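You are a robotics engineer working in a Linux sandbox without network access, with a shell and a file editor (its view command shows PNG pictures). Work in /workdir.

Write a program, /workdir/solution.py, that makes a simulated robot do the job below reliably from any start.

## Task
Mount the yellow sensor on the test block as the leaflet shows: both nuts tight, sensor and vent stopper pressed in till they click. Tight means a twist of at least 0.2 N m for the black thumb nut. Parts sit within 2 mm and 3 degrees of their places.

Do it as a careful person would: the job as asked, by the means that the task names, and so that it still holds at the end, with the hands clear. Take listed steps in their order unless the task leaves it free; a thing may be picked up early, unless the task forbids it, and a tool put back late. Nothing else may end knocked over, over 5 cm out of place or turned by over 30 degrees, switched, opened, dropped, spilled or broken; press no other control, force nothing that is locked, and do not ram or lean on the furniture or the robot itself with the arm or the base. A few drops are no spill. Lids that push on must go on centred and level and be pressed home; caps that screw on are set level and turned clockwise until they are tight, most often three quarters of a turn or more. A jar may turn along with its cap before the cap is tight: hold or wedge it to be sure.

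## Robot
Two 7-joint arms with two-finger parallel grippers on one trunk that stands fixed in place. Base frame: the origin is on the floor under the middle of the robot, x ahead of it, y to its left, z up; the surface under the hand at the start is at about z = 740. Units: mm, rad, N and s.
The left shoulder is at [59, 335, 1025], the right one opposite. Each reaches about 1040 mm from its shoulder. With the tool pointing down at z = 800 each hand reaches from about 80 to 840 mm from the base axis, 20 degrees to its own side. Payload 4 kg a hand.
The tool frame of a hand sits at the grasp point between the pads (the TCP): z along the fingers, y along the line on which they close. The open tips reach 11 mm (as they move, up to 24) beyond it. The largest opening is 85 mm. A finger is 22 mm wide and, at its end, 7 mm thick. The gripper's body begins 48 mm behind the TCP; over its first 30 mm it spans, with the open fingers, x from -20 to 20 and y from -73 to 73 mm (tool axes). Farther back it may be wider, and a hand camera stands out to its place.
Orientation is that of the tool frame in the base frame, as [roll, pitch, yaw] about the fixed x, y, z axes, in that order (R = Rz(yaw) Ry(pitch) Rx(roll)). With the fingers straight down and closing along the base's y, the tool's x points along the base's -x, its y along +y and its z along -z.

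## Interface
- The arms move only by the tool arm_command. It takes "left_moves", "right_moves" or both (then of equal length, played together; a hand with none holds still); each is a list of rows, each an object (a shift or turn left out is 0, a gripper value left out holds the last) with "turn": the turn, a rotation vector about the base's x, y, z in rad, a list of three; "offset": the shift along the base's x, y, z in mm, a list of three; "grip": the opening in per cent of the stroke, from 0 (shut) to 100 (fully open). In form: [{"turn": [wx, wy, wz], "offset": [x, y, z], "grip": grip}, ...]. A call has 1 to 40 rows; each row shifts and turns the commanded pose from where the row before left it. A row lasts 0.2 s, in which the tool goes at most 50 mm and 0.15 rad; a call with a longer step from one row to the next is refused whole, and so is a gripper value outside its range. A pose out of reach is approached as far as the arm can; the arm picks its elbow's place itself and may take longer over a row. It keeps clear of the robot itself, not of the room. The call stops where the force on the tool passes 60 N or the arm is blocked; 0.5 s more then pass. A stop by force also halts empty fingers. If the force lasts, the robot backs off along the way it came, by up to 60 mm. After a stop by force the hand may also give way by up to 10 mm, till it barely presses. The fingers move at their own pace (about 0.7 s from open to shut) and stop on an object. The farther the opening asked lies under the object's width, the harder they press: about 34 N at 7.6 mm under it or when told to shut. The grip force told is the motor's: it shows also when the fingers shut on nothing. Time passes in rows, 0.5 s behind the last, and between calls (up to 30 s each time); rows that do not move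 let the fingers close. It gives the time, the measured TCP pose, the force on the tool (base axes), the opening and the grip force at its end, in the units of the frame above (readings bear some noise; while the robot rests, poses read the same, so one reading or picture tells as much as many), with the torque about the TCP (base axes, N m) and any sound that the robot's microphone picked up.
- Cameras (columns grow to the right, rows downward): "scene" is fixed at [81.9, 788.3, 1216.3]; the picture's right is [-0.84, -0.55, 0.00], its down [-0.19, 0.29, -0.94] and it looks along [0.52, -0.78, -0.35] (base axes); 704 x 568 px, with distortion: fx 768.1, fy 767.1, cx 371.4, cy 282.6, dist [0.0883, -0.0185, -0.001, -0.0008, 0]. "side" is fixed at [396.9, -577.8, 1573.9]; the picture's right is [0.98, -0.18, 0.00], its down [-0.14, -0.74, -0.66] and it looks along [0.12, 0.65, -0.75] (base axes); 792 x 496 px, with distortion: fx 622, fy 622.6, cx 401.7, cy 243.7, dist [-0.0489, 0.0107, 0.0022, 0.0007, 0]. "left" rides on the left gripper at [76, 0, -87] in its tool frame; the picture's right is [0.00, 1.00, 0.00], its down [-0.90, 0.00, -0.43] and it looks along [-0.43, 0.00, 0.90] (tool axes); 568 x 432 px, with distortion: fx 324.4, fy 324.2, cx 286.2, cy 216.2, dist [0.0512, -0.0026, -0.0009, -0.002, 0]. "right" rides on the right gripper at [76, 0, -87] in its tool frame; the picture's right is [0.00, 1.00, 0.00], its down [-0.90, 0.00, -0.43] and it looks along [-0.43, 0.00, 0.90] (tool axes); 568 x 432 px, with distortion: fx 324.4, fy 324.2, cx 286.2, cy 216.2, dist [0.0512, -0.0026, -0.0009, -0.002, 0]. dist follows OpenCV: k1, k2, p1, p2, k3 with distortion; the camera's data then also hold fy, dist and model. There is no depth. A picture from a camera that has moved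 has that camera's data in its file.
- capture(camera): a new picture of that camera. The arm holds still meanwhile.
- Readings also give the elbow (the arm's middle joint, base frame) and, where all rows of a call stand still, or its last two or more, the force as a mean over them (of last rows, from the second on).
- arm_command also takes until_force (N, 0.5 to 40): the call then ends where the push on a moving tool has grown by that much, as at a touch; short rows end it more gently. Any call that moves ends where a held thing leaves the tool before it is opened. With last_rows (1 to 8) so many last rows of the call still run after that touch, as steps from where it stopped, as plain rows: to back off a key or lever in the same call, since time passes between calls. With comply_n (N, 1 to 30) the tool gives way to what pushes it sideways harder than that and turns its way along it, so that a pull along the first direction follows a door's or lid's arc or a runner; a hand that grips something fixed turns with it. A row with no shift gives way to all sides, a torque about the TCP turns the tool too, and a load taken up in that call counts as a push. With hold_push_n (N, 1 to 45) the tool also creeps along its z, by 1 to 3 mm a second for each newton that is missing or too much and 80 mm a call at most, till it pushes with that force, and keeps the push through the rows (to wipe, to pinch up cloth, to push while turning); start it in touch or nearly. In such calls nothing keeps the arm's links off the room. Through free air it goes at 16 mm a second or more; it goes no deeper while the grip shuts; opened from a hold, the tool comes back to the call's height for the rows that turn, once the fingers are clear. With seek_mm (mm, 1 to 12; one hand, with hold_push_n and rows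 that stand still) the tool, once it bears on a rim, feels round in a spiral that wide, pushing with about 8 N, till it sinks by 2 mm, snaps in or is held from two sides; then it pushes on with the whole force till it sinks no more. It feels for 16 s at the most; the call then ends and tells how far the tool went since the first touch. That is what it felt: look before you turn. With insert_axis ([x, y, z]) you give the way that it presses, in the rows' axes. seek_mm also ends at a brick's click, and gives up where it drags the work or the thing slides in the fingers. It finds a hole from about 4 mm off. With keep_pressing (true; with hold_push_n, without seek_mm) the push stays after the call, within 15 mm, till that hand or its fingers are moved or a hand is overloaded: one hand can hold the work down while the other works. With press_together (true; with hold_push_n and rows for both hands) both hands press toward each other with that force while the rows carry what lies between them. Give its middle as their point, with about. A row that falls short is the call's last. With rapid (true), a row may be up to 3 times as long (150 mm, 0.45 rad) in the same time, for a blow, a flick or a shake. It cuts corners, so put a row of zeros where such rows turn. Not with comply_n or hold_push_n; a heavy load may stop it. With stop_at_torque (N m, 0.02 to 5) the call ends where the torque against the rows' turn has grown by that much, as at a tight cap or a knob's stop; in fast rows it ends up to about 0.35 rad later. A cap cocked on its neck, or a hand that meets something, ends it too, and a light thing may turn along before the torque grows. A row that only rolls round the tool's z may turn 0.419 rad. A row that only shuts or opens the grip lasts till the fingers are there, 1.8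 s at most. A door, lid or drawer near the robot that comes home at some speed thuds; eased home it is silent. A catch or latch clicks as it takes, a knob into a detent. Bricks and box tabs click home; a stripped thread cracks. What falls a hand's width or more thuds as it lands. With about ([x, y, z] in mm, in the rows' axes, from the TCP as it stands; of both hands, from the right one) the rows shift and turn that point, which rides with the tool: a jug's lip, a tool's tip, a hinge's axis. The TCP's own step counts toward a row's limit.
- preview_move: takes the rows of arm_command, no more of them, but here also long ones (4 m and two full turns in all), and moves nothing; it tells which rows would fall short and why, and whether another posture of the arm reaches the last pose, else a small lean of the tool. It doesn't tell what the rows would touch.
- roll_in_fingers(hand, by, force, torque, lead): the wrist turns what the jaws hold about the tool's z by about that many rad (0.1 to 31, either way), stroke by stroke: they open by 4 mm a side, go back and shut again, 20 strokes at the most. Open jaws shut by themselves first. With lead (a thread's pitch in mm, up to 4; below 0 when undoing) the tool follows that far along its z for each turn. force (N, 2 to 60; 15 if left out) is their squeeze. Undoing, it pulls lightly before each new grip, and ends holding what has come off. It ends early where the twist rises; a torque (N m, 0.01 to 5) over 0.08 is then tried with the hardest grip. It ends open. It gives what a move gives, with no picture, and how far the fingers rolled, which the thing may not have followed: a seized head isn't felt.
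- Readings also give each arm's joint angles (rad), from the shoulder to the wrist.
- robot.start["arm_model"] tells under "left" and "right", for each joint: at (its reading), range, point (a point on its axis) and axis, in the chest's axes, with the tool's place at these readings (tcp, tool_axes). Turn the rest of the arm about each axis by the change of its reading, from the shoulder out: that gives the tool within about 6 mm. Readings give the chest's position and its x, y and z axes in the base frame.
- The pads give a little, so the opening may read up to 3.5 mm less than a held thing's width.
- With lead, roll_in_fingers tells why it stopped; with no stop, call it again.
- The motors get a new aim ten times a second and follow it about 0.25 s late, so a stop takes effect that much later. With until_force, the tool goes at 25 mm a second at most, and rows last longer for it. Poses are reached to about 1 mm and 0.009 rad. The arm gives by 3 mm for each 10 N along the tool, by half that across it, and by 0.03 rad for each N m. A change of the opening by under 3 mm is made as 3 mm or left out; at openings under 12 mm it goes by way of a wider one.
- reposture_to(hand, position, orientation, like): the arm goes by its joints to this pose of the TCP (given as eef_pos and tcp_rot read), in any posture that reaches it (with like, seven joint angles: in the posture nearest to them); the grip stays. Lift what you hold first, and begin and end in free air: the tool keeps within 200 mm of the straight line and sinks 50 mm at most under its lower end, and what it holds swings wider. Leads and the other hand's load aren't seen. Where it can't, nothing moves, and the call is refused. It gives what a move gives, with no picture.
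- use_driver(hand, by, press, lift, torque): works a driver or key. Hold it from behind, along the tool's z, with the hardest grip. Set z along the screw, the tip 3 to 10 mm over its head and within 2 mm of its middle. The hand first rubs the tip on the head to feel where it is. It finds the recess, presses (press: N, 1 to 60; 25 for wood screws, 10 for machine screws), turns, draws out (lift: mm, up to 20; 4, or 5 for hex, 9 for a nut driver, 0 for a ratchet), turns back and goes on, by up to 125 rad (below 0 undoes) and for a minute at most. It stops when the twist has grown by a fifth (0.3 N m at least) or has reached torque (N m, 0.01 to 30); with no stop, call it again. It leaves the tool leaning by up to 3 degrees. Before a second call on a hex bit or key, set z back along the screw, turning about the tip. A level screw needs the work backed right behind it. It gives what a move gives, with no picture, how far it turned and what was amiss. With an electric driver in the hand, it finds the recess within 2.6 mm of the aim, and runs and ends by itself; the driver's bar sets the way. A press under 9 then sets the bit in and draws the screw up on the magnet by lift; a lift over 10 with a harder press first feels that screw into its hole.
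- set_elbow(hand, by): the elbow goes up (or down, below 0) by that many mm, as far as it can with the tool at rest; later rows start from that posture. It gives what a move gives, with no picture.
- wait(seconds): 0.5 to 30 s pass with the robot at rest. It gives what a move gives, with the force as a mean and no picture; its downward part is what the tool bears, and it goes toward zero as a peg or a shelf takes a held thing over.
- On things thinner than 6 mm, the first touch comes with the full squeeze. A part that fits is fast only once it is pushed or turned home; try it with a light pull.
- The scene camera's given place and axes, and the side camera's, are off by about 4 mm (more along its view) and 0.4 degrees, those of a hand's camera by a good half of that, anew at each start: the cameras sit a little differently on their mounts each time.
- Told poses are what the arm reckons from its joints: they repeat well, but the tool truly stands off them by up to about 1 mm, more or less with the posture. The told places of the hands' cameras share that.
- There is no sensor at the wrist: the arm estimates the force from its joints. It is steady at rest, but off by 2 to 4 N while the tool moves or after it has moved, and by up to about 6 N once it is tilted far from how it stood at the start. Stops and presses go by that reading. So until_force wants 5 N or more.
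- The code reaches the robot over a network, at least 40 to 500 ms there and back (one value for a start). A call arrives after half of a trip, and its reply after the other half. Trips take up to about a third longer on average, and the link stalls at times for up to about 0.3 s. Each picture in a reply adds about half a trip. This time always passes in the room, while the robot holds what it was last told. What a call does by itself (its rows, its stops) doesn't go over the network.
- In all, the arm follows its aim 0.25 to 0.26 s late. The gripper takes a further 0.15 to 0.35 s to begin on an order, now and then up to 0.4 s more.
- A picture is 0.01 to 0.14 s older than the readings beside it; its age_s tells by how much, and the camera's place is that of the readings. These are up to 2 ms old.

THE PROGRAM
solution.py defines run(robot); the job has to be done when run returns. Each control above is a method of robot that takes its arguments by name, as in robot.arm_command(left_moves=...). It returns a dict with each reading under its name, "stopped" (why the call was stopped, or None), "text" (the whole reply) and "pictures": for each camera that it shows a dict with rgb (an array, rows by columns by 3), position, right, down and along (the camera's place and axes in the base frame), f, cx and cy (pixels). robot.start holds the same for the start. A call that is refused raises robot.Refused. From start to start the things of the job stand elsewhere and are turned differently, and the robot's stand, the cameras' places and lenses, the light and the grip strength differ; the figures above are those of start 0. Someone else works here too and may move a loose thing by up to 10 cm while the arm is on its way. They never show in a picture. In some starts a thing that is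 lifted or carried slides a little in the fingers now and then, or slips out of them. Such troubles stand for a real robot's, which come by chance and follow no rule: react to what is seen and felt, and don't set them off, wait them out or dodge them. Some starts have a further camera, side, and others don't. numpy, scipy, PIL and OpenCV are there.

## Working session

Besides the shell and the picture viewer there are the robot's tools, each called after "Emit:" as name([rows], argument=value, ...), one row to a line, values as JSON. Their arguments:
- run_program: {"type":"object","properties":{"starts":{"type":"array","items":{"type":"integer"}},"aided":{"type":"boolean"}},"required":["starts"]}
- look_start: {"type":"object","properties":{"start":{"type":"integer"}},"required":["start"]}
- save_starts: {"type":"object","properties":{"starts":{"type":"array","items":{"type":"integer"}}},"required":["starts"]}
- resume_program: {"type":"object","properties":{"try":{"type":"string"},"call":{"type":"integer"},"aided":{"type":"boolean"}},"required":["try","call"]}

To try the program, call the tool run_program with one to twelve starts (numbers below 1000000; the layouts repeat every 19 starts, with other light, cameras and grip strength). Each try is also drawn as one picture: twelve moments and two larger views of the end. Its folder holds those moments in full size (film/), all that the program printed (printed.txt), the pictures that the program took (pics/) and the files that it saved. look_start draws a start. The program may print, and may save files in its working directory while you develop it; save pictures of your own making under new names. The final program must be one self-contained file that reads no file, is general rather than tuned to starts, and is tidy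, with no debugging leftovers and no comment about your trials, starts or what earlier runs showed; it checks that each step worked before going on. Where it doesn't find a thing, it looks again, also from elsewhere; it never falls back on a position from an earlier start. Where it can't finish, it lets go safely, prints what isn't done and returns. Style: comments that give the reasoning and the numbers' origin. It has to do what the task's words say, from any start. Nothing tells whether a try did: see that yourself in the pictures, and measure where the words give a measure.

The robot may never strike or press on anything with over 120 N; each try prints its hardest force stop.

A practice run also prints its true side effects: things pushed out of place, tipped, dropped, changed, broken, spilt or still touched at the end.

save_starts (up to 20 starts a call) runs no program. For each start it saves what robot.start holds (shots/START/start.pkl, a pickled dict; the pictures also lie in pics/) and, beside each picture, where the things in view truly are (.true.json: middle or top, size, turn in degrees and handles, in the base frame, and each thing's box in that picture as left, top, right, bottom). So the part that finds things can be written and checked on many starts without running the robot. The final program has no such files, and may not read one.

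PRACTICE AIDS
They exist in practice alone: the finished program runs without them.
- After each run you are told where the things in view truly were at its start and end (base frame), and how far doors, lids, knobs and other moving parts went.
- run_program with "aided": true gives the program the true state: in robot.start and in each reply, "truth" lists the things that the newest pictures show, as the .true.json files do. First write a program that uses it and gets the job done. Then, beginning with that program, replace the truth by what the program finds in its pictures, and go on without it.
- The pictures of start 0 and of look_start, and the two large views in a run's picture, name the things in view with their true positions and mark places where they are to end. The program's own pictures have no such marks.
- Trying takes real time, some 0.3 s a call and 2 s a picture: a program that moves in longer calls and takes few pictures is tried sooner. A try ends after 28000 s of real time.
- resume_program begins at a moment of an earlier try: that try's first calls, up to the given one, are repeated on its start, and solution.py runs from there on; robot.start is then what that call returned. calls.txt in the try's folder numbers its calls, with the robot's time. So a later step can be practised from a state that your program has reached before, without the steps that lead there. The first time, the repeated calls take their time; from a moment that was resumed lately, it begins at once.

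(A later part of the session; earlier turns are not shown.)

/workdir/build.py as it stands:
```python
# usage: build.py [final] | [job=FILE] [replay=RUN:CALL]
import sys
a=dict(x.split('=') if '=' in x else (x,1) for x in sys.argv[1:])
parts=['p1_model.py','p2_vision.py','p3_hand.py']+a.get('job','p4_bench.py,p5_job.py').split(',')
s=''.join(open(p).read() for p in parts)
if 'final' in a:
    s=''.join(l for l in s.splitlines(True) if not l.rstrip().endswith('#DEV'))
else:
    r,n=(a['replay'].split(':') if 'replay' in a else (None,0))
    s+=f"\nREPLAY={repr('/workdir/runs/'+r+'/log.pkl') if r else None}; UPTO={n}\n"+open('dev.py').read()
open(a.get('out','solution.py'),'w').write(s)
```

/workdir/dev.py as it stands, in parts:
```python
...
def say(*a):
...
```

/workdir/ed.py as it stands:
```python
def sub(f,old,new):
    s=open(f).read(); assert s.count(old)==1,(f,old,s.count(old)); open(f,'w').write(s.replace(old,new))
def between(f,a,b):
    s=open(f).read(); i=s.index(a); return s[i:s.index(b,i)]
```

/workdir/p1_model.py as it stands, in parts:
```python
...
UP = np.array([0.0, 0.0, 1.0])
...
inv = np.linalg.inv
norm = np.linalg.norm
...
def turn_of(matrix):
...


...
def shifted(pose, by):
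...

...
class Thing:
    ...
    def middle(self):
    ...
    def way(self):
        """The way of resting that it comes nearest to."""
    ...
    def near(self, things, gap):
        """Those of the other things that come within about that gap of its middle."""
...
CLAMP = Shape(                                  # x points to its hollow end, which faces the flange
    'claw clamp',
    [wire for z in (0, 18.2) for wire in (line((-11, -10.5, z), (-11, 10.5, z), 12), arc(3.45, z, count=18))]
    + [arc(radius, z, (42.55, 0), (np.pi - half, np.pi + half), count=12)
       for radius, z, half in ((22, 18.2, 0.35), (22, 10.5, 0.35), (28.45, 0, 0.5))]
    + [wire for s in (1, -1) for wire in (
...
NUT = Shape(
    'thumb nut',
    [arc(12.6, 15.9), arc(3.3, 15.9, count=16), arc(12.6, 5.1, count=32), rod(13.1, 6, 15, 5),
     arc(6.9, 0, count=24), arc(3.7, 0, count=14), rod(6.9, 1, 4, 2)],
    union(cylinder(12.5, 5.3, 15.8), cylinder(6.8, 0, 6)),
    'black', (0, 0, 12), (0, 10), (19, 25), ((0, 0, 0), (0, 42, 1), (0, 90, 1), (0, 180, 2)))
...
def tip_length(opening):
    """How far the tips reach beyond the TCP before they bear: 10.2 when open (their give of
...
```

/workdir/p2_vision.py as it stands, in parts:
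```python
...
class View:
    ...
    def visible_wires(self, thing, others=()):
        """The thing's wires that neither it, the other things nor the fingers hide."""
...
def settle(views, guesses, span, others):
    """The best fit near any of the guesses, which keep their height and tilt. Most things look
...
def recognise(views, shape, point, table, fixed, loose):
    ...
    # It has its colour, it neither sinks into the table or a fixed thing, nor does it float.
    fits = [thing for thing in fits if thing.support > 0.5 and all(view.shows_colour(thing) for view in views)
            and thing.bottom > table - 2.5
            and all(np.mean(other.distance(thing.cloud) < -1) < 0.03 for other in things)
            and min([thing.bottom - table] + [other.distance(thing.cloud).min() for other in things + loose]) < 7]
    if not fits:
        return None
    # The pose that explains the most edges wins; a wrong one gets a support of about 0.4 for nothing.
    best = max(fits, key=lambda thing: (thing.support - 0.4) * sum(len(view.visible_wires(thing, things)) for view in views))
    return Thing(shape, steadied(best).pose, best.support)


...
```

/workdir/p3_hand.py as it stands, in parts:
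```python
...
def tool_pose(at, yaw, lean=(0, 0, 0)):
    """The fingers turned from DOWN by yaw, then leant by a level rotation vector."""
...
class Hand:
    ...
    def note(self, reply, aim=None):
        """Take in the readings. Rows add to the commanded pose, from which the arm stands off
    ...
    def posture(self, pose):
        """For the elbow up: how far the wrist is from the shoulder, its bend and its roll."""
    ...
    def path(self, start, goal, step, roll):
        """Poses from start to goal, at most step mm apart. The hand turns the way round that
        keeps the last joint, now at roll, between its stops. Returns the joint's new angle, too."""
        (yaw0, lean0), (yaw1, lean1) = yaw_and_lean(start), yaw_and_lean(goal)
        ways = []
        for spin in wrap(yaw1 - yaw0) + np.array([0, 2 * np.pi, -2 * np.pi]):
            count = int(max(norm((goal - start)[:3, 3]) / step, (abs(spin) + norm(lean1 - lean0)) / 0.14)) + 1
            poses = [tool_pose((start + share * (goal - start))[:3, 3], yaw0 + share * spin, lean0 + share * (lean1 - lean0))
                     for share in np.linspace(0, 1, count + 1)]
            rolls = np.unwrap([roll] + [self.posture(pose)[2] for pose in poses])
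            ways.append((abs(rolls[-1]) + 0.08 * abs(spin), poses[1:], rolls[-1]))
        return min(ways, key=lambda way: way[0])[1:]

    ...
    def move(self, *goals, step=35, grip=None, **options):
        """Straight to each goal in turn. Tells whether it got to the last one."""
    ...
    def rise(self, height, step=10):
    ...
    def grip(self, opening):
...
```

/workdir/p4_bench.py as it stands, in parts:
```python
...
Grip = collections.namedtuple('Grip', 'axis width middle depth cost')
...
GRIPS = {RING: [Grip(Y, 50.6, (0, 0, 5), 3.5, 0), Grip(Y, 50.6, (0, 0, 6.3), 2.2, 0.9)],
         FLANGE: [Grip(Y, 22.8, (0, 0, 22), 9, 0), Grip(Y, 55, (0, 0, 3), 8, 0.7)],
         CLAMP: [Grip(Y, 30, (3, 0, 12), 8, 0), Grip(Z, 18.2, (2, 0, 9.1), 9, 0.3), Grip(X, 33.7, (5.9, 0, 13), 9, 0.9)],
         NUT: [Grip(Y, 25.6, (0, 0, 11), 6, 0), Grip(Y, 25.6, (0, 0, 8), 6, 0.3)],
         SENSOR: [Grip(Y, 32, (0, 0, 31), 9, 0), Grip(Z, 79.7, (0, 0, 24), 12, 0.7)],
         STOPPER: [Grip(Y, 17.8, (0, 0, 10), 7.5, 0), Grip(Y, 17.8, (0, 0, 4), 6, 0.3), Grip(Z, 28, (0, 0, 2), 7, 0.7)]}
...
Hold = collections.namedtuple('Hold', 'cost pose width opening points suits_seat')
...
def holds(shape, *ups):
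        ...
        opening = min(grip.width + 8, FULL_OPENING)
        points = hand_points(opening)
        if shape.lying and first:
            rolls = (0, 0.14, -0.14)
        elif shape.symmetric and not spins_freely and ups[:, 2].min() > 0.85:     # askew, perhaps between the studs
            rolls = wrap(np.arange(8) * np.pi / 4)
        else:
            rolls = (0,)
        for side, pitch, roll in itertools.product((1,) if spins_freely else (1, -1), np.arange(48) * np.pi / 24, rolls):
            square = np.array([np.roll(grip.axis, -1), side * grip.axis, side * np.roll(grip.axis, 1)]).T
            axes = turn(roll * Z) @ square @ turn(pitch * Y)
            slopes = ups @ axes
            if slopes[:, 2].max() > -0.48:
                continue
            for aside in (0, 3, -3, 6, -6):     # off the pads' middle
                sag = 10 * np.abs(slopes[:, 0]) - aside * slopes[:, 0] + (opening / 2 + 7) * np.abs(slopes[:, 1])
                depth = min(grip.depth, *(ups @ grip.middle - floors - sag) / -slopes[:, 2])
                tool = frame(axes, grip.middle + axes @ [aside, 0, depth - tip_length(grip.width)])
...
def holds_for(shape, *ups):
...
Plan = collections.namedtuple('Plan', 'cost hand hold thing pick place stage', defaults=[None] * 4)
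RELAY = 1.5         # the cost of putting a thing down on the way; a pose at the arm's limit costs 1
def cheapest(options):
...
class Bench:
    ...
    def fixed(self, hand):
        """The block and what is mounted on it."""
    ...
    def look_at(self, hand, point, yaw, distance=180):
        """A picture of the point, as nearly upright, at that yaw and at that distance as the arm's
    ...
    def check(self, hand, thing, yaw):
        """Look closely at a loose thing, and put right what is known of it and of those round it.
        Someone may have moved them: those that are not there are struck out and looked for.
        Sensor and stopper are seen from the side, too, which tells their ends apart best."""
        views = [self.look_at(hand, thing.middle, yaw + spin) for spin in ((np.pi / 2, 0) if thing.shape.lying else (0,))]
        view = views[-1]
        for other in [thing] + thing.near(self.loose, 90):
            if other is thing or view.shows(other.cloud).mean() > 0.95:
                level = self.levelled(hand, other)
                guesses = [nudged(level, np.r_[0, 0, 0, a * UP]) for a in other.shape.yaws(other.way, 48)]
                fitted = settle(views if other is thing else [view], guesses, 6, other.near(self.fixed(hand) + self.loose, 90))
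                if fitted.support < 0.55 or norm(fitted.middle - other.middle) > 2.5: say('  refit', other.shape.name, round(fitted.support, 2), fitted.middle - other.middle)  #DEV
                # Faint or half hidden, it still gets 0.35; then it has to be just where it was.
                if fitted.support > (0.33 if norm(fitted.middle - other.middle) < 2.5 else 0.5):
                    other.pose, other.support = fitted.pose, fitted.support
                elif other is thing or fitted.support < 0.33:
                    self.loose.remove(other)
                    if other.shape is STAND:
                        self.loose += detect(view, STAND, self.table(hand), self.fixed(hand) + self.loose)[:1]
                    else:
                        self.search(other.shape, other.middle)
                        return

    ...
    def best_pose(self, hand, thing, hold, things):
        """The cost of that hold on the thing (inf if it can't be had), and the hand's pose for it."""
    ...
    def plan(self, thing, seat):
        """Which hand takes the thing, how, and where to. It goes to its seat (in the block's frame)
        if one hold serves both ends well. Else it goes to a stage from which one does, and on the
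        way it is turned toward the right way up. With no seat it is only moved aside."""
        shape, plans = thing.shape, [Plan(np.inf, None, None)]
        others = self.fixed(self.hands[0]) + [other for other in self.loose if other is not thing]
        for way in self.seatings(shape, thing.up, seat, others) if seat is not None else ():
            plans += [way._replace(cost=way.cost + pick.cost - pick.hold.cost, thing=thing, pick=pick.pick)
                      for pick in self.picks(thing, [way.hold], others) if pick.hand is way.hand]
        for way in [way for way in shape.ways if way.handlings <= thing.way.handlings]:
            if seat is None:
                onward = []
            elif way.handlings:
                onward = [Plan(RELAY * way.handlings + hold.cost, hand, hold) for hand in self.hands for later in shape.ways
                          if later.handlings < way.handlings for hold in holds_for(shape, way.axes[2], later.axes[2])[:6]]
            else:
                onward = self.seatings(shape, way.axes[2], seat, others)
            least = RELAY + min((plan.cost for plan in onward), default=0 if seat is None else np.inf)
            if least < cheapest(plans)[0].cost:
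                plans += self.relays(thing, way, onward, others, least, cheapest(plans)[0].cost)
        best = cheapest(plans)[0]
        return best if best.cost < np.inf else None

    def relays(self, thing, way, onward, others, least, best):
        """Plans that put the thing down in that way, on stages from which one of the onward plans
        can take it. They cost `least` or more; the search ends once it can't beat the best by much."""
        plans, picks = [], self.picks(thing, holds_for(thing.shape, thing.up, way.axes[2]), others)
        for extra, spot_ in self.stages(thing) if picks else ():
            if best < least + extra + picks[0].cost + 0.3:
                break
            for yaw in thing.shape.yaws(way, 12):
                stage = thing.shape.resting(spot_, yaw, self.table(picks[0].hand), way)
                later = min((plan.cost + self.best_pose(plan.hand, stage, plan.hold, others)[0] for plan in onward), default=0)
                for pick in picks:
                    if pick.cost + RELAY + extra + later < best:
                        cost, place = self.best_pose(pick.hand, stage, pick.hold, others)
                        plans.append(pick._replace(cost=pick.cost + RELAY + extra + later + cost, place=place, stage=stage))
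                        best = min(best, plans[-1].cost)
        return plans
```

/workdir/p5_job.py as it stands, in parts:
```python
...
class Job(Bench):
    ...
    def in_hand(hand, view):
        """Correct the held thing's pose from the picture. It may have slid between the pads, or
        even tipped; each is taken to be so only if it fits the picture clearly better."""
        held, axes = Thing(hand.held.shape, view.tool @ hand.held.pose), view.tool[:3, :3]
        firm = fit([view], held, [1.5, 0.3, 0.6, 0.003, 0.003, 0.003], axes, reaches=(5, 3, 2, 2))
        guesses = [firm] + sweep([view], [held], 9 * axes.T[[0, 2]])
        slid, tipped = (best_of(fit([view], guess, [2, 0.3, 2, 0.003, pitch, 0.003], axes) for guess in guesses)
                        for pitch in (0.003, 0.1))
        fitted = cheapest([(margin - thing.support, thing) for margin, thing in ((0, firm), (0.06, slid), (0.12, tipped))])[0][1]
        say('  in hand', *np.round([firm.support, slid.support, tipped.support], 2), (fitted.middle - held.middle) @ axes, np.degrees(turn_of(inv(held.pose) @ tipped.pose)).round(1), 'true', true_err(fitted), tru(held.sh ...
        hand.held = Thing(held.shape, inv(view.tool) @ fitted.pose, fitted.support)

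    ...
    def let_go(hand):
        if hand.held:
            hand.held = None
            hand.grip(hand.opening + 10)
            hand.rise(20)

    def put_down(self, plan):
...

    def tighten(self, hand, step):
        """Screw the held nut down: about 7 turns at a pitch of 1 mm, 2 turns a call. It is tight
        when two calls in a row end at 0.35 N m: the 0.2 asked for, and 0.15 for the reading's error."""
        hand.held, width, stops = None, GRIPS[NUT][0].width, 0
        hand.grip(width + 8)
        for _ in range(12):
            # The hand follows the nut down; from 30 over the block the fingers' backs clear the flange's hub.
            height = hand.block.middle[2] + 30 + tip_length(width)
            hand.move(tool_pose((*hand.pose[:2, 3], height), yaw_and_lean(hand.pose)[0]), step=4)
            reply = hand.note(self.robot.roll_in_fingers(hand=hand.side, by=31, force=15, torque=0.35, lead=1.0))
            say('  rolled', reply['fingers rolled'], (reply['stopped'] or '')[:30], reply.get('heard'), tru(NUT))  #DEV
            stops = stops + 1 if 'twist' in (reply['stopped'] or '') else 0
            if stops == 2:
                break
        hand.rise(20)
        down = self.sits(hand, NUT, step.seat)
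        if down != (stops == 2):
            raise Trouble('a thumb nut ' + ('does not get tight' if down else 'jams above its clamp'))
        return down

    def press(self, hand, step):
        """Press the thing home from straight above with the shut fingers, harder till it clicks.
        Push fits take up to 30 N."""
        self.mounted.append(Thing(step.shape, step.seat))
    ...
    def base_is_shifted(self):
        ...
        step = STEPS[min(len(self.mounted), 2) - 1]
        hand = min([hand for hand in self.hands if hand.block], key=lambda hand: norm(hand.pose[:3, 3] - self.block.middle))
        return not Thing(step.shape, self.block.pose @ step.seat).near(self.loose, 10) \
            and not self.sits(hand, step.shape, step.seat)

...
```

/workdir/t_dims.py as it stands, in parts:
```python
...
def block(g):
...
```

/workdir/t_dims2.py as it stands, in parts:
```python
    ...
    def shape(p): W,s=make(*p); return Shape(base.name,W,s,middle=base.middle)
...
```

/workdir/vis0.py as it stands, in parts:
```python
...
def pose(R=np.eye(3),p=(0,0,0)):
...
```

Emit:
resume_program(try="043_start42", call=205, aided=true)

```text
start 42: the program ran to its end; ended at 434 s after 2 calls; force stops 0; side effects: none; picture: runs/048_start42/film.png
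truly, at the start (base frame, mm): centring ring middle [452.0, 69.0, 745.0], turned 10.0 degrees; adapter flange middle [699.0, 71.0, 755.0], turned -57.0 degrees; claw clamp middle [775.0, 92.0, 749.0], turned 89.0 degrees; claw clamp middle [580.0, -109.0, 749.0], turned -29.0 degrees; black thumb nut middle [767.0, -290.0, 748.0], turned -98.0 degrees; black thumb nut middle [747.0, -40.0, 748.0], turned -29.0 degrees; yellow sensor middle [585.0, 336.0, 756.0], turned 62.0 degrees; vent stopper middle [761.0, 172.0, 749.0], turned 103.0 degrees; red scrap tray middle [610.0, 560.0, 754.0], turned -90.0 degrees; sensor stand middle [720.0, 190.0, 751.0], turned -90.0 degrees
truly, at the end (base frame, mm): adapter flange middle [580.0, 80.0, 793.0], turned -57.0 degrees; claw clamp middle [580.0, 45.0, 783.0], turned -90.0 degrees; claw clamp middle [580.0, 117.0, 783.0], turned 90.0 degrees; black thumb nut middle [767.0, -290.0, 748.0], turned -98.0 degrees; black thumb nut middle [580.0, 122.0, 802.0], turned -16.0 degrees; yellow sensor middle [585.0, 336.0, 756.0], turned 62.0 degrees; vent stopper middle [761.0, 172.0, 749.0], turned 103.0 degrees; sensor stand middle [720.0, 190.0, 751.0], turned -90.0 degrees; silver end plate middle [430.0, -610.0, 755.0], turned -90.0 degrees; sensor leaflet middle [921.0, 112.0, 873.0], turned -90.0 degrees; black middle plate middle [430.0, -730.0, 745.0], turned -90.0 degrees; thin stator middle [530.0, -730.0, 749.0], turned -90.0 degrees; thick stator middle [630.0, -730.0, 753.0], turned -90.0 degrees; red scrap tray middle [610.0, 560.0, 754.0], turned -90.0 degrees
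433.3 [580.1, 121.5, 825.7] 38.7 12.497 5 None lange(580.0,80.0,793.0 y-57.0 t0) clamp(580.0,45.0,783.0 y-90.0 t0) clamp(580.0,117.0,783.0 y90.0 t0) b nut(767.0,-290.0,748.0 y-98.0 t0) b nut(580.0,122.0,802.0 y-16.0 t0)
```

```bash
cd /workdir; cat > solution.py <<'E'
import numpy as np
def tru(r):
    return ' '.join('%s(%.1f,%.1f,%.1f y%.1f t%.0f)' % (t['name'][-5:],*t['centre'], t['yaw'], t['tilt']) for t in r.get('truth', []) if any(k in t['name'] for k in ('flange','clamp')))
def run(robot):
    # go to a height, then single strokes with no lead; find the height at which the trouble begins
    for z in (827, 826, 825, 824, 823, 822, 821):
        r = robot.arm_command(left_moves=[{}])
        r = robot.arm_command(left_moves=[{'offset': [0, 0, z - r['left_eef_pos'][2]]}, {}])
        z0 = r['left_eef_pos']
        r = robot.roll_in_fingers(hand='left', by=3.2 if z % 2 else -3.2, force=15, torque=0.35)
        print(z0, r['time_s'], r['left_eef_pos'], r['left_width'], r['fingers rolled'], r['strokes'], r['stopped'], tru(r))
        if r['left_width'] > 45: break
E
```

```text
(no output)
```

Emit:
resume_program(try="043_start42", call=205, aided=true)

```text
start 42: the program ran to its end; ended at 476 s after 21 calls; force stops 0; side effects: none; picture: runs/049_start42/film.png
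truly, at the start (base frame, mm): centring ring middle [452.0, 69.0, 745.0], turned 10.0 degrees; adapter flange middle [699.0, 71.0, 755.0], turned -57.0 degrees; claw clamp middle [775.0, 92.0, 749.0], turned 89.0 degrees; claw clamp middle [580.0, -109.0, 749.0], turned -29.0 degrees; black thumb nut middle [767.0, -290.0, 748.0], turned -98.0 degrees; black thumb nut middle [747.0, -40.0, 748.0], turned -29.0 degrees; yellow sensor middle [585.0, 336.0, 756.0], turned 62.0 degrees; vent stopper middle [761.0, 172.0, 749.0], turned 103.0 degrees; red scrap tray middle [610.0, 560.0, 754.0], turned -90.0 degrees; sensor stand middle [720.0, 190.0, 751.0], turned -90.0 degrees
truly, at the end (base frame, mm): adapter flange middle [580.0, 80.0, 793.0], turned -57.0 degrees; claw clamp middle [580.0, 45.0, 783.0], turned -90.0 degrees; claw clamp middle [580.0, 117.0, 783.0], turned 90.0 degrees; black thumb nut middle [767.0, -290.0, 748.0], turned -98.0 degrees; black thumb nut middle [580.0, 122.0, 803.0], turned 156.0 degrees; yellow sensor middle [585.0, 336.0, 756.0], turned 62.0 degrees; vent stopper middle [761.0, 172.0, 749.0], turned 103.0 degrees; sensor stand middle [720.0, 190.0, 751.0], turned -90.0 degrees; silver end plate middle [430.0, -610.0, 755.0], turned -90.0 degrees; sensor leaflet middle [921.0, 112.0, 873.0], turned -90.0 degrees; black middle plate middle [430.0, -730.0, 745.0], turned -90.0 degrees; thin stator middle [530.0, -730.0, 749.0], turned -90.0 degrees; thick stator middle [630.0, -730.0, 753.0], turned -90.0 degrees; red scrap tray middle [610.0, 560.0, 754.0], turned -90.0 degrees
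[580.0, 122.0, 827.0] 405.3 [580.5, 121.7, 827.4] 38.7 3.194 3 None lange(580.0,80.0,793.0 y-57.0 t0) clamp(580.0,45.0,783.0 y-90.0 t0) clamp(580.0,117.0,783.0 y90.0 t0)
[580.4, 121.7, 826.6] 417.0 [579.4, 122.2, 826.2] 38.7 -3.194 2 None lange(580.0,80.0,793.0 y-57.0 t0) clamp(580.0,45.0,783.0 y-90.0 t0) clamp(580.0,117.0,783.0 y90.0 t0)
[579.3, 121.9, 825.3] 428.9 [581.1, 121.4, 824.9] 38.7 3.194 2 None lange(580.0,80.0,793.0 y-57.0 t0) clamp(580.0,45.0,783.0 y-90.0 t0) clamp(580.0,117.0,783.0 y90.0 t0)
[580.9, 121.3, 824.0] 440.8 [579.4, 122.5, 824.5] 38.7 -3.194 2 None lange(580.0,80.0,793.0 y-57.0 t0) clamp(580.0,45.0,783.0 y-90.0 t0) clamp(580.0,117.0,783.0 y90.0 t0)
[579.3, 122.5, 822.5] 452.4 [581.1, 121.3, 822.9] 38.4 3.194 2 None lange(580.0,80.0,793.0 y-57.0 t0) clamp(580.0,45.0,783.0 y-90.0 t0) clamp(580.0,117.0,783.0 y90.0 t0)
[581.0, 121.2, 822.0] 464.0 [579.2, 122.5, 822.0] 38.4 -3.194 2 None lange(580.0,80.0,793.0 y-57.0 t0) clamp(580.0,45.0,783.0 y-90.0 t0) clamp(580.0,117.0,783.0 y90.0 t0)
[579.0, 122.7, 821.0] 475.9 [581.1, 121.3, 821.2] 38.4 3.194 2 None lange(580.0,80.0,793.0 y-57.0 t0) clamp(580.0,45.0,783.0 y-90.0 t0) clamp(580.0,117.0,783.0 y90.0 t0)
```

```bash
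cd /workdir; cat > solution.py <<'E'
import numpy as np
def tru(r):
    return ' '.join('%s(%.1f,%.1f,%.1f y%.1f t%.0f)' % (t['name'][-5:],*t['centre'], t['yaw'], t['tilt']) for t in r.get('truth', []) if any(k in t['name'] for k in ('flange','clamp','nut')) and abs(t['centre'][0]-580)<20)
def show(r): print(r['time_s'], r['left_eef_pos'], r['left_joint angles'][6], r['left_width'], r.get('fingers rolled'), r.get('strokes'), r['stopped'], r['left_wrist_torque'], tru(r))
def run(robot):
    show(robot.roll_in_fingers(hand='left', by=12.5, force=15, torque=0.35, lead=1.0))
    # own going back, with the same opening
    for k in range(4):
        show(robot.arm_command(left_moves=[{'turn': [0, 0, 0.4]}] * 2))
    for k in range(3):
        show(robot.roll_in_fingers(hand='left', by=1.0, force=15, torque=0.35, lead=1.0))
E
```

```text
(no output)
```

Emit:
resume_program(try="043_start42", call=205, aided=true)

```text
start 42: the program ran to its end; ended at 461 s after 8 calls; force stops 0; side effects: none; picture: runs/050_start42/film.png
truly, at the start (base frame, mm): centring ring middle [452.0, 69.0, 745.0], turned 10.0 degrees; adapter flange middle [699.0, 71.0, 755.0], turned -57.0 degrees; claw clamp middle [775.0, 92.0, 749.0], turned 89.0 degrees; claw clamp middle [580.0, -109.0, 749.0], turned -29.0 degrees; black thumb nut middle [767.0, -290.0, 748.0], turned -98.0 degrees; black thumb nut middle [747.0, -40.0, 748.0], turned -29.0 degrees; yellow sensor middle [585.0, 336.0, 756.0], turned 62.0 degrees; vent stopper middle [761.0, 172.0, 749.0], turned 103.0 degrees; red scrap tray middle [610.0, 560.0, 754.0], turned -90.0 degrees; sensor stand middle [720.0, 190.0, 751.0], turned -90.0 degrees
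truly, at the end (base frame, mm): adapter flange middle [581.0, 79.0, 793.0], turned -57.0 degrees; claw clamp middle [580.0, 44.0, 783.0], turned -91.0 degrees; claw clamp middle [580.0, 117.0, 783.0], turned 90.0 degrees; black thumb nut middle [767.0, -290.0, 748.0], turned -98.0 degrees; black thumb nut middle [580.0, 122.0, 801.0], turned 172.0 degrees; yellow sensor middle [585.0, 336.0, 756.0], turned 62.0 degrees; vent stopper middle [761.0, 172.0, 749.0], turned 103.0 degrees; sensor stand middle [720.0, 190.0, 751.0], turned -90.0 degrees; silver end plate middle [430.0, -610.0, 755.0], turned -90.0 degrees; sensor leaflet middle [921.0, 112.0, 873.0], turned -90.0 degrees; black middle plate middle [430.0, -730.0, 745.0], turned -90.0 degrees; thin stator middle [530.0, -730.0, 749.0], turned -90.0 degrees; thick stator middle [630.0, -730.0, 753.0], turned -90.0 degrees; red scrap tray middle [610.0, 560.0, 754.0], turned -90.0 degrees
433.3 [580.1, 121.5, 825.7] 2.789 38.7 12.497 5 None [0.3, -0.02, 0.03] lange(580.0,80.0,793.0 y-57.0 t0) clamp(580.0,45.0,783.0 y-90.0 t0) clamp(580.0,117.0,783.0 y90.0 t0) b nut(580.0,122.0,802.0 y-16.0 t0)
435.4 [578.6, 121.9, 824.9] 2.342 38.7 None None None [0.47, 0.03, 0.06] lange(581.0,79.0,793.0 y-57.0 t0) clamp(580.0,44.0,783.0 y-91.0 t0) clamp(580.0,117.0,783.0 y90.0 t0) b nut(580.0,122.0,802.0 y-16.0 t0)
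437.4 [579.2, 122.1, 826.2] 1.915 38.7 None None None [0.14, 0.01, 0.04] lange(581.0,79.0,793.0 y-57.0 t0) clamp(580.0,44.0,783.0 y-91.0 t0) clamp(580.0,117.0,783.0 y90.0 t0) b nut(580.0,122.0,802.0 y-16.0 t0)
438.6 [579.5, 122.1, 826.3] 1.449 38.7 None None None [-0.04, -0.02, 0.07] lange(581.0,79.0,793.0 y-57.0 t0) clamp(580.0,44.0,783.0 y-91.0 t0) clamp(580.0,117.0,783.0 y90.0 t0) b nut(580.0,122.0,802.0 y-16.0 t0)
440.2 [579.0, 121.7, 825.9] 0.799 38.7 None None None [0.39, -0.32, 0.07] lange(581.0,79.0,793.0 y-57.0 t0) clamp(580.0,44.0,783.0 y-91.0 t0) clamp(580.0,117.0,783.0 y90.0 t0) b nut(580.0,122.0,802.0 y-16.0 t0)
447.1 [580.2, 122.3, 825.7] 1.497 38.4 0.995 1 None [0.33, -0.26, 0.0] lange(581.0,79.0,793.0 y-57.0 t0) clamp(580.0,44.0,783.0 y-91.0 t0) clamp(580.0,117.0,783.0 y90.0 t0) b nut(580.0,122.0,802.0 y-73.0 t0)
453.6 [581.4, 121.7, 825.8] 2.155 38.4 0.995 1 None [0.3, -0.3, 0.05] lange(581.0,79.0,793.0 y-57.0 t0) clamp(580.0,44.0,783.0 y-91.0 t0) clamp(580.0,117.0,783.0 y90.0 t0) b nut(580.0,122.0,802.0 y-130.0 t0)
460.4 [580.8, 122.0, 825.6] 2.855 38.4 0.995 1 None [0.14, 0.09, 0.14] lange(581.0,79.0,793.0 y-57.0 t0) clamp(580.0,44.0,783.0 y-91.0 t0) clamp(580.0,117.0,783.0 y90.0 t0) b nut(580.0,122.0,801.0 y172.0 t0)
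```

```bash
cd /workdir
python3 - <<'E'
from ed import *
s=open('p5_job.py').read()
a=s.index("    def tighten(self, hand, step):"); b=s.index("        hand.rise(20)\n        down = self.sits")
new='''    def tighten(self, hand, step):
        """Screw the held nut down: about 7 turns at a pitch of 1 mm. It is tight when two strokes
        in a row end at 0.35 N m: the 0.2 asked for, and 0.15 for the reading's error.

        Open fingers would pass the flange's hub with under 2 mm to spare, so they stay across the
        block and make a quarter turn at a time. With the tips 27 over the block, the pads are on
        the nut's head all the way down.
        """
        width, stops = GRIPS[NUT][0].width, 0
        at = (*(hand.pose @ hand.held.pose)[:2, 3], hand.block.middle[2] + 27 + tip_length(width))
        across = min(turn_of(hand.block.pose)[2] + np.array([1, -1]) * np.pi / 2,
                     key=lambda yaw: abs(hand.posture(tool_pose(at, yaw))[2]))
        begin = tool_pose(at, across + np.pi / 4)
        self.let_go(hand)
        hand.move(shifted(begin, 20 * UP))
        for _ in range(48):
            hand.move(begin, step=4)
            reply = hand.note(self.robot.roll_in_fingers(hand=hand.side, by=np.pi / 2, force=15, torque=0.35, lead=1))
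            say('  rolled', reply['fingers rolled'], reply['strokes'], hand.opening, (hand.pose - begin)[:3, 3], round(hand.joints[6], 2), reply['time_s'], (reply['stopped'] or '')[:30], reply.get('heard'), tru(NUT), tru(CLAMP))  #DEV
            stops = stops + 1 if 'twist' in (reply['stopped'] or '') else 0
            if stops == 2:
                break
'''
open('p5_job.py','w').write(s[:a]+new+s[b:])
E
python3 build.py job=p4_bench.py,p5_job.py,x_slip.py replay=043_start42:201
```

```text
(no output)
```

Emit:
resume_program(try="043_start42", call=201, aided=true)

```text
start 42: the program ran to its end; ended at 1175 s after 254 calls; force stops 0; side effects: none; picture: runs/051_start42/film.png
truly, at the start (base frame, mm): centring ring middle [452.0, 69.0, 745.0], turned 10.0 degrees; adapter flange middle [699.0, 71.0, 755.0], turned -57.0 degrees; claw clamp middle [775.0, 92.0, 749.0], turned 89.0 degrees; claw clamp middle [580.0, -109.0, 749.0], turned -29.0 degrees; black thumb nut middle [767.0, -290.0, 748.0], turned -98.0 degrees; black thumb nut middle [747.0, -40.0, 748.0], turned -29.0 degrees; yellow sensor middle [585.0, 336.0, 756.0], turned 62.0 degrees; vent stopper middle [761.0, 172.0, 749.0], turned 103.0 degrees; red scrap tray middle [610.0, 560.0, 754.0], turned -90.0 degrees; sensor stand middle [720.0, 190.0, 751.0], turned -90.0 degrees
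truly, at the end (base frame, mm): centring ring middle [580.0, 80.0, 776.0], turned 9.0 degrees; adapter flange middle [580.0, 80.0, 793.0], turned -57.0 degrees; claw clamp middle [580.0, 45.0, 783.0], turned -90.0 degrees; claw clamp middle [580.0, 117.0, 783.0], turned 90.0 degrees; black thumb nut middle [580.0, 38.0, 800.0], turned -119.0 degrees; black thumb nut middle [580.0, 122.0, 800.0], turned 15.0 degrees; yellow sensor middle [580.0, 80.0, 832.0], turned 70.0 degrees; vent stopper middle [580.0, -12.0, 776.0], turned -138.0 degrees; silver end plate middle [430.0, -610.0, 755.0], turned -90.0 degrees; red scrap tray middle [610.0, 560.0, 754.0], turned -90.0 degrees; black middle plate middle [430.0, -730.0, 745.0], turned -90.0 degrees; thin stator middle [530.0, -730.0, 749.0], turned -90.0 degrees; thick stator middle [630.0, -730.0, 753.0], turned -90.0 degrees
[351] DROPPED yellow sensor [ 1. 15. 91.] (692,103,756 y-179 t90)
[412] DROPPED vent stopper [ -5. 228. -10.] (595,270,749 y88 t91)
cpu 66 calls 455
```

```bash
cd /workdir; grep "rolled\|sits" runs/051_start42/trace.txt | cut -c1-190 | sed 's/(767,-290,748 y-98 t0)//'
```

```text
[206]   rolled 1.571 2 37.8 [-0.37 -0.34 -0.17] 1.78 355.1  None  (580,122,806 y-29 t0) (580,45,783 y-90 t0) (580,117,783 y90 t0)
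[208]   rolled 1.571 2 38.7 [-0.37 -0.44  0.23] 1.7 366.2  None  (580,122,806 y-119 t0) (580,45,783 y-90 t0) (580,117,783 y90 t0)
[210]   rolled 1.571 2 37.8 [-0.07  0.46 -0.57] 1.67 377.0  None  (580,122,805 y152 t0) (580,45,783 y-90 t0) (580,117,783 y90 t0)
[212]   rolled 1.571 2 38.7 [-0.07 -0.04 -0.37] 1.66 388.1  None  (580,122,805 y62 t0) (580,45,783 y-90 t0) (580,117,783 y90 t0)
[214]   rolled 1.571 2 37.8 [ 0.13 -0.04 -0.47] 1.66 398.9  None  (580,122,805 y-28 t0) (580,45,783 y-90 t0) (580,117,783 y90 t0)
[216]   rolled 1.571 2 38.7 [-0.07  0.06 -0.47] 1.65 409.7  None  (580,122,805 y-118 t0) (580,45,783 y-90 t0) (580,117,783 y90 t0)
[218]   rolled 1.571 2 37.8 [-0.17 -0.34 -0.87] 1.65 420.8  None  (580,122,804 y152 t0) (580,45,783 y-90 t0) (580,117,783 y90 t0)
[220]   rolled 1.571 2 38.7 [-0.27  0.06  0.23] 1.64 431.6  None  (580,122,804 y62 t0) (580,45,783 y-90 t0) (580,117,783 y90 t0)
[222]   rolled 1.571 2 37.8 [ 0.33  0.06 -0.17] 1.65 442.8  None  (580,122,804 y-28 t0) (580,45,783 y-90 t0) (580,117,783 y90 t0)
[224]   rolled 1.571 2 38.7 [ 0.13 -0.24 -0.27] 1.63 454.2  None  (580,122,804 y-118 t0) (580,45,783 y-90 t0) (580,117,783 y90 t0)
[226]   rolled 1.571 2 37.8 [ 0.03 -0.14 -0.27] 1.64 465.6  None  (580,122,803 y152 t0) (580,45,783 y-90 t0) (580,117,783 y90 t0)
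[228]   rolled 1.571 2 38.7 [-0.07 -0.54 -0.97] 1.63 476.4  None  (580,122,803 y62 t0) (580,45,783 y-90 t0) (580,117,783 y90 t0)
[230]   rolled 1.571 2 37.8 [ 0.03 -0.24  0.33] 1.63 487.5  None  (580,122,803 y-28 t0) (580,45,783 y-90 t0) (580,117,783 y90 t0)
[232]   rolled 1.571 2 38.7 [ 0.03 -0.04  0.03] 1.63 498.3  None  (580,122,803 y-118 t0) (580,45,783 y-90 t0) (580,117,783 y90 t0)
[234]   rolled 1.571 2 37.8 [0.23 0.16 0.03] 1.63 509.1  None  (580,122,802 y153 t0) (580,45,783 y-90 t0) (580,117,783 y90 t0)
[236]   rolled 1.571 2 38.7 [-0.17 -0.04 -0.07] 1.63 519.9  None  (580,122,802 y62 t0) (580,45,783 y-90 t0) (580,117,783 y90 t0)
[238]   rolled 1.571 2 37.8 [ 0.03 -0.04 -0.37] 1.63 531.0  None  (580,122,802 y-28 t0) (580,45,783 y-90 t0) (580,117,783 y90 t0)
[240]   rolled 1.571 2 38.7 [-0.37 -0.34 -0.67] 1.62 542.1  None  (580,122,802 y-117 t0) (580,45,783 y-90 t0) (580,117,783 y90 t0)
[242]   rolled 1.571 2 37.8 [0.33 0.06 0.33] 1.63 553.2  None  (580,122,801 y153 t0) (580,45,783 y-90 t0) (580,117,783 y90 t0)
[244]   rolled 1.571 2 38.7 [-0.37 -0.14  0.43] 1.62 564.0  None  (580,122,801 y63 t0) (580,45,783 y-90 t0) (580,117,783 y90 t0)
[246]   rolled 1.571 2 37.8 [ 0.13 -0.04 -0.47] 1.63 575.1  None  (580,122,801 y-27 t0) (580,45,783 y-90 t0) (580,117,783 y90 t0)
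[248]   rolled 1.571 2 38.7 [ 0.03 -0.04 -0.77] 1.62 585.9  None  (580,122,801 y-117 t0) (580,45,783 y-90 t0) (580,117,783 y90 t0)
[250]   rolled 1.571 2 37.8 [-0.27 -0.44  0.63] 1.62 597.3  None  (580,122,800 y153 t0) (580,45,783 y-90 t0) (580,117,783 y90 t0)
[252]   rolled 1.571 2 38.7 [ 0.03 -0.14 -0.67] 1.62 608.1  None  (580,122,800 y63 t0) (580,45,783 y-90 t0) (580,117,783 y90 t0)
[254]   rolled 0.471 2 37.1 [ 0.53 -0.34  0.03] 0.38 624.5 the twist at the wrist rose to None  (580,122,800 y30 t0) (580,45,783 y-90 t0) (580,117,783 y90 t0)
[256]   rolled 0.017 2 37.8 [-0.07 -0.24  0.93] 0.46 638.2 the twist at the wrist rose to None  (580,122,800 y15 t0) (580,45,783 y-90 t0) (580,117,783 y90 t0)
[260]   sits 0.79 [-0.05 -0.01 -0.26] [-0.24 -0.37  0.  ]  (580,122,800 y15 t0)
[281]   rolled 1.571 2 37.8 [-0.36 -0.14 -0.46] 0.19 680.2  None (580,38,806 y-172 t0) (580,122,800 y15 t0) (580,45,783 y-90 t0) (580,117,783 y90 t0)
[283]   rolled 1.571 2 38.7 [ 0.04  0.06 -0.66] 0.16 691.3  None (580,38,806 y98 t0) (580,122,800 y15 t0) (580,45,783 y-90 t0) (580,117,783 y90 t0)
[285]   rolled 1.571 2 37.8 [-0.16 -0.34 -0.06] 0.15 702.4  None (580,38,805 y8 t0) (580,122,800 y15 t0) (580,45,783 y-90 t0) (580,117,783 y90 t0)
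[287]   rolled 1.571 2 38.7 [ 0.44  0.26 -0.06] 0.15 713.5  None (580,38,805 y-82 t0) (580,122,800 y15 t0) (580,45,783 y-90 t0) (580,117,783 y90 t0)
[289]   rolled 1.571 2 37.8 [-0.36 -0.24  0.04] 0.14 724.5  None (580,38,805 y-172 t0) (580,122,800 y15 t0) (580,45,783 y-90 t0) (580,117,783 y90 t0)
[291]   rolled 1.571 2 38.7 [ 0.64  0.56 -0.06] 0.14 735.6  None (580,38,805 y98 t0) (580,122,800 y15 t0) (580,45,783 y-90 t0) (580,117,783 y90 t0)
[293]   rolled 1.571 2 37.8 [ 0.34  0.36 -0.26] 0.14 746.8  None (580,38,804 y8 t0) (580,122,800 y15 t0) (580,45,783 y-90 t0) (580,117,783 y90 t0)
[295]   rolled 1.571 2 38.7 [ 0.34  0.36 -0.36] 0.13 757.5  None (580,38,804 y-82 t0) (580,122,800 y15 t0) (580,45,783 y-90 t0) (580,117,783 y90 t0)
[297]   rolled 1.571 2 37.8 [-0.06  0.26 -1.16] 0.13 768.6  None (580,38,804 y-172 t0) (580,122,800 y15 t0) (580,45,783 y-90 t0) (580,117,783 y90 t0)
[299]   rolled 1.571 2 38.7 [-0.16 -0.44  0.54] 0.13 779.8  None (580,38,804 y98 t0) (580,122,800 y15 t0) (580,45,783 y-90 t0) (580,117,783 y90 t0)
[301]   rolled 1.571 2 37.8 [ 0.14 -0.14 -0.06] 0.13 790.6  None (580,38,803 y8 t0) (580,122,800 y15 t0) (580,45,783 y-90 t0) (580,117,783 y90 t0)
[303]   rolled 1.571 2 38.7 [ 0.14  0.06 -0.46] 0.13 801.9  None (580,38,803 y-82 t0) (580,122,800 y15 t0) (580,45,783 y-90 t0) (580,117,783 y90 t0)
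[305]   rolled 1.571 2 37.8 [-0.16 -0.24 -0.66] 0.13 813.0  None (580,38,803 y-172 t0) (580,122,800 y15 t0) (580,45,783 y-90 t0) (580,117,783 y90 t0)
[307]   rolled 1.571 2 38.7 [0.04 0.16 0.74] 0.12 824.0  None (580,38,803 y98 t0) (580,122,800 y15 t0) (580,45,783 y-90 t0) (580,117,783 y90 t0)
[309]   rolled 1.571 2 37.8 [ 0.24  0.16 -0.96] 0.13 835.4  None (580,38,802 y9 t0) (580,122,800 y15 t0) (580,45,783 y-90 t0) (580,117,783 y90 t0)
[311]   rolled 1.571 2 38.7 [0.44 0.56 0.34] 0.12 846.8  None (580,38,802 y-82 t0) (580,122,800 y15 t0) (580,45,783 y-90 t0) (580,117,783 y90 t0)
[313]   rolled 1.571 2 37.8 [-0.26 -0.44  0.14] 0.13 857.9  None (580,38,802 y-171 t0) (580,122,800 y15 t0) (580,45,783 y-90 t0) (580,117,783 y90 t0)
[315]   rolled 1.571 2 38.7 [ 0.14 -0.04  0.34] 0.12 869.1  None (580,38,802 y99 t0) (580,122,800 y15 t0) (580,45,783 y-90 t0) (580,117,783 y90 t0)
[317]   rolled 1.571 2 37.8 [0.44 0.26 0.04] 0.12 879.9  None (580,38,801 y8 t0) (580,122,800 y15 t0) (580,45,783 y-90 t0) (580,117,783 y90 t0)
[319]   rolled 1.571 2 38.7 [ 0.04  0.06 -0.86] 0.12 891.0  None (580,38,801 y-82 t0) (580,122,800 y15 t0) (580,45,783 y-90 t0) (580,117,783 y90 t0)
[321]   rolled 1.571 2 37.8 [-0.06 -0.34  0.74] 0.12 902.1  None (580,38,801 y-172 t0) (580,122,800 y15 t0) (580,45,783 y-90 t0) (580,117,783 y90 t0)
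[323]   rolled 1.571 2 38.7 [ 0.14 -0.14 -1.06] 0.12 912.9  None (580,38,801 y99 t0) (580,122,800 y15 t0) (580,45,783 y-90 t0) (580,117,783 y90 t0)
[325]   rolled 1.571 2 37.8 [-0.06  0.06  0.44] 0.11 924.0  None (580,38,800 y9 t0) (580,122,800 y15 t0) (580,45,783 y-90 t0) (580,117,783 y90 t0)
[327]   rolled 1.571 2 38.7 [-0.26 -0.34  0.14] 0.12 934.8  None (580,38,800 y-82 t0) (580,122,800 y15 t0) (580,45,783 y-90 t0) (580,117,783 y90 t0)
[329]   rolled 0.471 2 37.1 [0.14 0.16 0.04] 1.42 951.9 the twist at the wrist rose to None (580,38,800 y-116 t0) (580,122,800 y15 t0) (580,45,783 y-90 t0) (580,117,783 y90 t0)
[331]   rolled 0.017 2 37.8 [ 0.04 -0.04 -0.16] 1.49 964.9 the twist at the wrist rose to None (580,38,800 y-119 t0) (580,122,800 y15 t0) (580,45,783 y-90 t0) (580,117,783 y90 t0)
[335]   sits 0.84 [ 0.07 -0.04 -0.07] [ 0.26  0.3  -0.  ] (580,38,800 y-119 t0) (580,122,800 y15 t0)
[389]   sits 0.77 [0.4  0.69 0.97] [ 0.22 -0.06  0.  ] (580,80,833 y70 t0)
[398]   sits 0.78 [0.19 0.45 0.49] [ 0.26 -0.12  0.  ] (580,80,832 y70 t0)
[444]   sits 0.83 [-0.05 -0.65 -0.59] [ 0.05 -0.41  0.  ] (580,-12,777 y-138 t0)
[453]   sits 0.83 [-0.36 -0.18 -0.26] [-0.01 -0.17  0.  ] (580,-12,776 y-138 t0)
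```

```bash
cd /workdir; python3 build.py final; wc solution.py; awk 'length>120{print FILENAME":"FNR": "length}' solution.py; python3 -m pyflakes solution.py 2>&1 | head; python3 -m pycodestyle --version; grep -n "say(\|REC\|tru(" solution.py; python3 - <<'E'
import ast,collections
src=open('/workdir/solution.py').read(); t=ast.parse(src)
names=collections.Counter()
for n in ast.walk(t):
    if isinstance(n,ast.Name) and isinstance(n.ctx,ast.Load): names[n.id]+=1
    if isinstance(n,ast.Attribute) and isinstance(n.ctx,ast.Load): names[n.attr]+=1
for n in ast.walk(t):
    if isinstance(n,(ast.FunctionDef,ast.ClassDef)) and not names[n.name]: print('unused def',n.name)
    if isinstance(n,ast.Attribute) and isinstance(n.ctx,ast.Store) and not names[n.attr]: print('unused attr',n.attr,n.lineno)
    if isinstance(n,ast.Name) and isinstance(n.ctx,ast.Store) and not names[n.id]: print('unused name',n.id,n.lineno)
for f in ast.walk(t):
    if isinstance(f,ast.FunctionDef):
        loads={n.id for n in ast.walk(f) if isinstance(n,ast.Name) and isinstance(n.ctx,ast.Load)}
        for n in ast.walk(f):
            if isinstance(n,ast.Name) and isinstance(n.ctx,ast.Store) and n.id not in loads and n.id!='_': print('unused local',f.name,n.id)
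        for a in f.args.args:
            if a.arg not in loads and a.arg!='self': print('unused arg',f.name,a.arg)
        if not ast.get_docstring(f) and f.end_lineno-f.lineno>8: print('no doc',f.name,f.end_lineno-f.lineno)
E
```

```text
 1687 11555 89500 solution.py
solution.py:662: 125
solution.py:770: 125
solution.py:860: 121
solution.py:891: 121
solution.py:907: 127
solution.py:909: 123
solution.py:1170: 122
solution.py:1176: 127
solution.py:1304: 124
solution.py:1305: 122
solution.py:1323: 127
solution.py:1327: 124
solution.py:1428: 129
solution.py:1646: 124
python3.13: No module named pyflakes
unused def run
unused def __init__
unused def __init__
unused def __init__
unused def __init__
unused def __init__
unused name _ 488
unused name _ 1360
unused name _ 1481
unused name _ 1501
unused name _ 1567
unused name _ 1653
unused name _ 404
unused name _ 428
unused name _ 429
unused name _ 433
unused name _ 747
unused name _ 758
unused name _ 1063
unused name _ 1386
unused name _ 1590
unused name _ 342
unused name _ 478
unused name _ 1485
unused name _ 1518
unused name _ 479
unused name _ 480
unused name _ 650
unused name _ 1226
no doc __init__ 16
no doc project 9
no doc __init__ 14
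no doc __init__ 10
python3.13: No module named pycodestyle
```

```bash
cd /workdir; python3 - <<'E'
from ed import *
sub('p2_vision.py',"""    best = max(fits, key=lambda thing: (thing.support - 0.4) * sum(len(view.visible_wires(thing, things)) for view in views))
""","""    best = max(fits, key=lambda thing: (thing.support - 0.4)
               * sum(len(view.visible_wires(thing, things)) for view in views))
""")
sub('p3_hand.py',"""            poses = [tool_pose((start + share * (goal - start))[:3, 3], yaw0 + share * spin, lean0 + share * (lean1 - lean0))
                     for share in np.linspace(0, 1, count + 1)]
""","""            poses = [tool_pose((start + share * (goal - start))[:3, 3], yaw0 + share * spin,
                               lean0 + share * (lean1 - lean0)) for share in np.linspace(0, 1, count + 1)]
""")
sub('p4_bench.py',"""         CLAMP: [Grip(Y, 30, (3, 0, 12), 8, 0), Grip(Z, 18.2, (2, 0, 9.1), 9, 0.3), Grip(X, 33.7, (5.9, 0, 13), 9, 0.9)],
""","""         CLAMP: [Grip(Y, 30, (3, 0, 12), 8, 0), Grip(Z, 18.2, (2, 0, 9.1), 9, 0.3),
                 Grip(X, 33.7, (5.9, 0, 13), 9, 0.9)],
""")
sub('p4_bench.py',"""        for side, pitch, roll in itertools.product((1,) if spins_freely else (1, -1), np.arange(48) * np.pi / 24, rolls):
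""","""        sides = (1,) if spins_freely else (1, -1)
        for side, pitch, roll in itertools.product(sides, np.arange(48) * np.pi / 24, rolls):
""")
sub('p4_bench.py',"""                cost = grip.cost + np.arccos(np.minimum(-slopes[:, 2], 1)).mean() + min(2 * abs(roll), 0.3) + abs(aside) / 15 \\
                    + 0.6 * (1 - depth / grip.depth)
                found.append(Hold(cost, inv(tool), grip.width, opening, points, straight and first and roll == aside == 0))
""","""                suits_seat = straight and first and roll == aside == 0
                # A radian of lean costs 1; a skew, off-centre or shallow hold costs a part of that.
                cost = (grip.cost + np.arccos(np.minimum(-slopes[:, 2], 1)).mean() + min(2 * abs(roll), 0.3)
                        + abs(aside) / 15 + 0.6 * (1 - depth / grip.depth))
                found.append(Hold(cost, inv(tool), grip.width, opening, points, suits_seat))
""")
sub('p4_bench.py',"""        views = [self.look_at(hand, thing.middle, yaw + spin) for spin in ((np.pi / 2, 0) if thing.shape.lying else (0,))]
""","""        spins = (np.pi / 2, 0) if thing.shape.lying else (0,)
        views = [self.look_at(hand, thing.middle, yaw + spin) for spin in spins]
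""")
sub('p4_bench.py',"""                fitted = settle(views if other is thing else [view], guesses, 6, other.near(self.fixed(hand) + self.loose, 90))
""","""                around = other.near(self.fixed(hand) + self.loose, 90)
                fitted = settle(views if other is thing else [view], guesses, 6, around)
""")
sub('p4_bench.py',"""                onward = [Plan(RELAY * way.handlings + hold.cost, hand, hold) for hand in self.hands for later in shape.ways
                          if later.handlings < way.handlings for hold in holds_for(shape, way.axes[2], later.axes[2])[:6]]
""","""                onward = [Plan(RELAY * way.handlings + hold.cost, hand, hold)
                          for hand in self.hands for later in shape.ways if later.handlings < way.handlings
                          for hold in holds_for(shape, way.axes[2], later.axes[2])[:6]]
""")
sub('p4_bench.py',"""                later = min((plan.cost + self.best_pose(plan.hand, stage, plan.hold, others)[0] for plan in onward), default=0)
                for pick in picks:
                    if pick.cost + RELAY + extra + later < best:
                        cost, place = self.best_pose(pick.hand, stage, pick.hold, others)
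                        plans.append(pick._replace(cost=pick.cost + RELAY + extra + later + cost, place=place, stage=stage))
""","""                rest = RELAY + extra + min((plan.cost + self.best_pose(plan.hand, stage, plan.hold, others)[0]
                                            for plan in onward), default=0)
                for pick in picks:
                    if pick.cost + rest < best:
                        cost, place = self.best_pose(pick.hand, stage, pick.hold, others)
                        plans.append(pick._replace(cost=pick.cost + rest + cost, place=place, stage=stage))
""")
sub('p5_job.py',"""        fitted = cheapest([(margin - thing.support, thing) for margin, thing in ((0, firm), (0.06, slid), (0.12, tipped))])[0][1]
""","""        _, fitted = cheapest([(-firm.support, firm), (0.06 - slid.support, slid), (0.12 - tipped.support, tipped)])[0]
""")
sub('p5_job.py',"""        hand = min([hand for hand in self.hands if hand.block], key=lambda hand: norm(hand.pose[:3, 3] - self.block.middle))
""","""        hand = min([hand for hand in self.hands if hand.block],
                   key=lambda hand: norm(hand.pose[:3, 3] - self.block.middle))
""")
E
python3 build.py final; awk 'length>120{print FILENAME":"FNR": "length}' solution.py; python3 -c "import ast;ast.parse(open('solution.py').read())"; mkdir -p old4; cp p?_*.py solution.py old4/
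```

```text
(no output)
```

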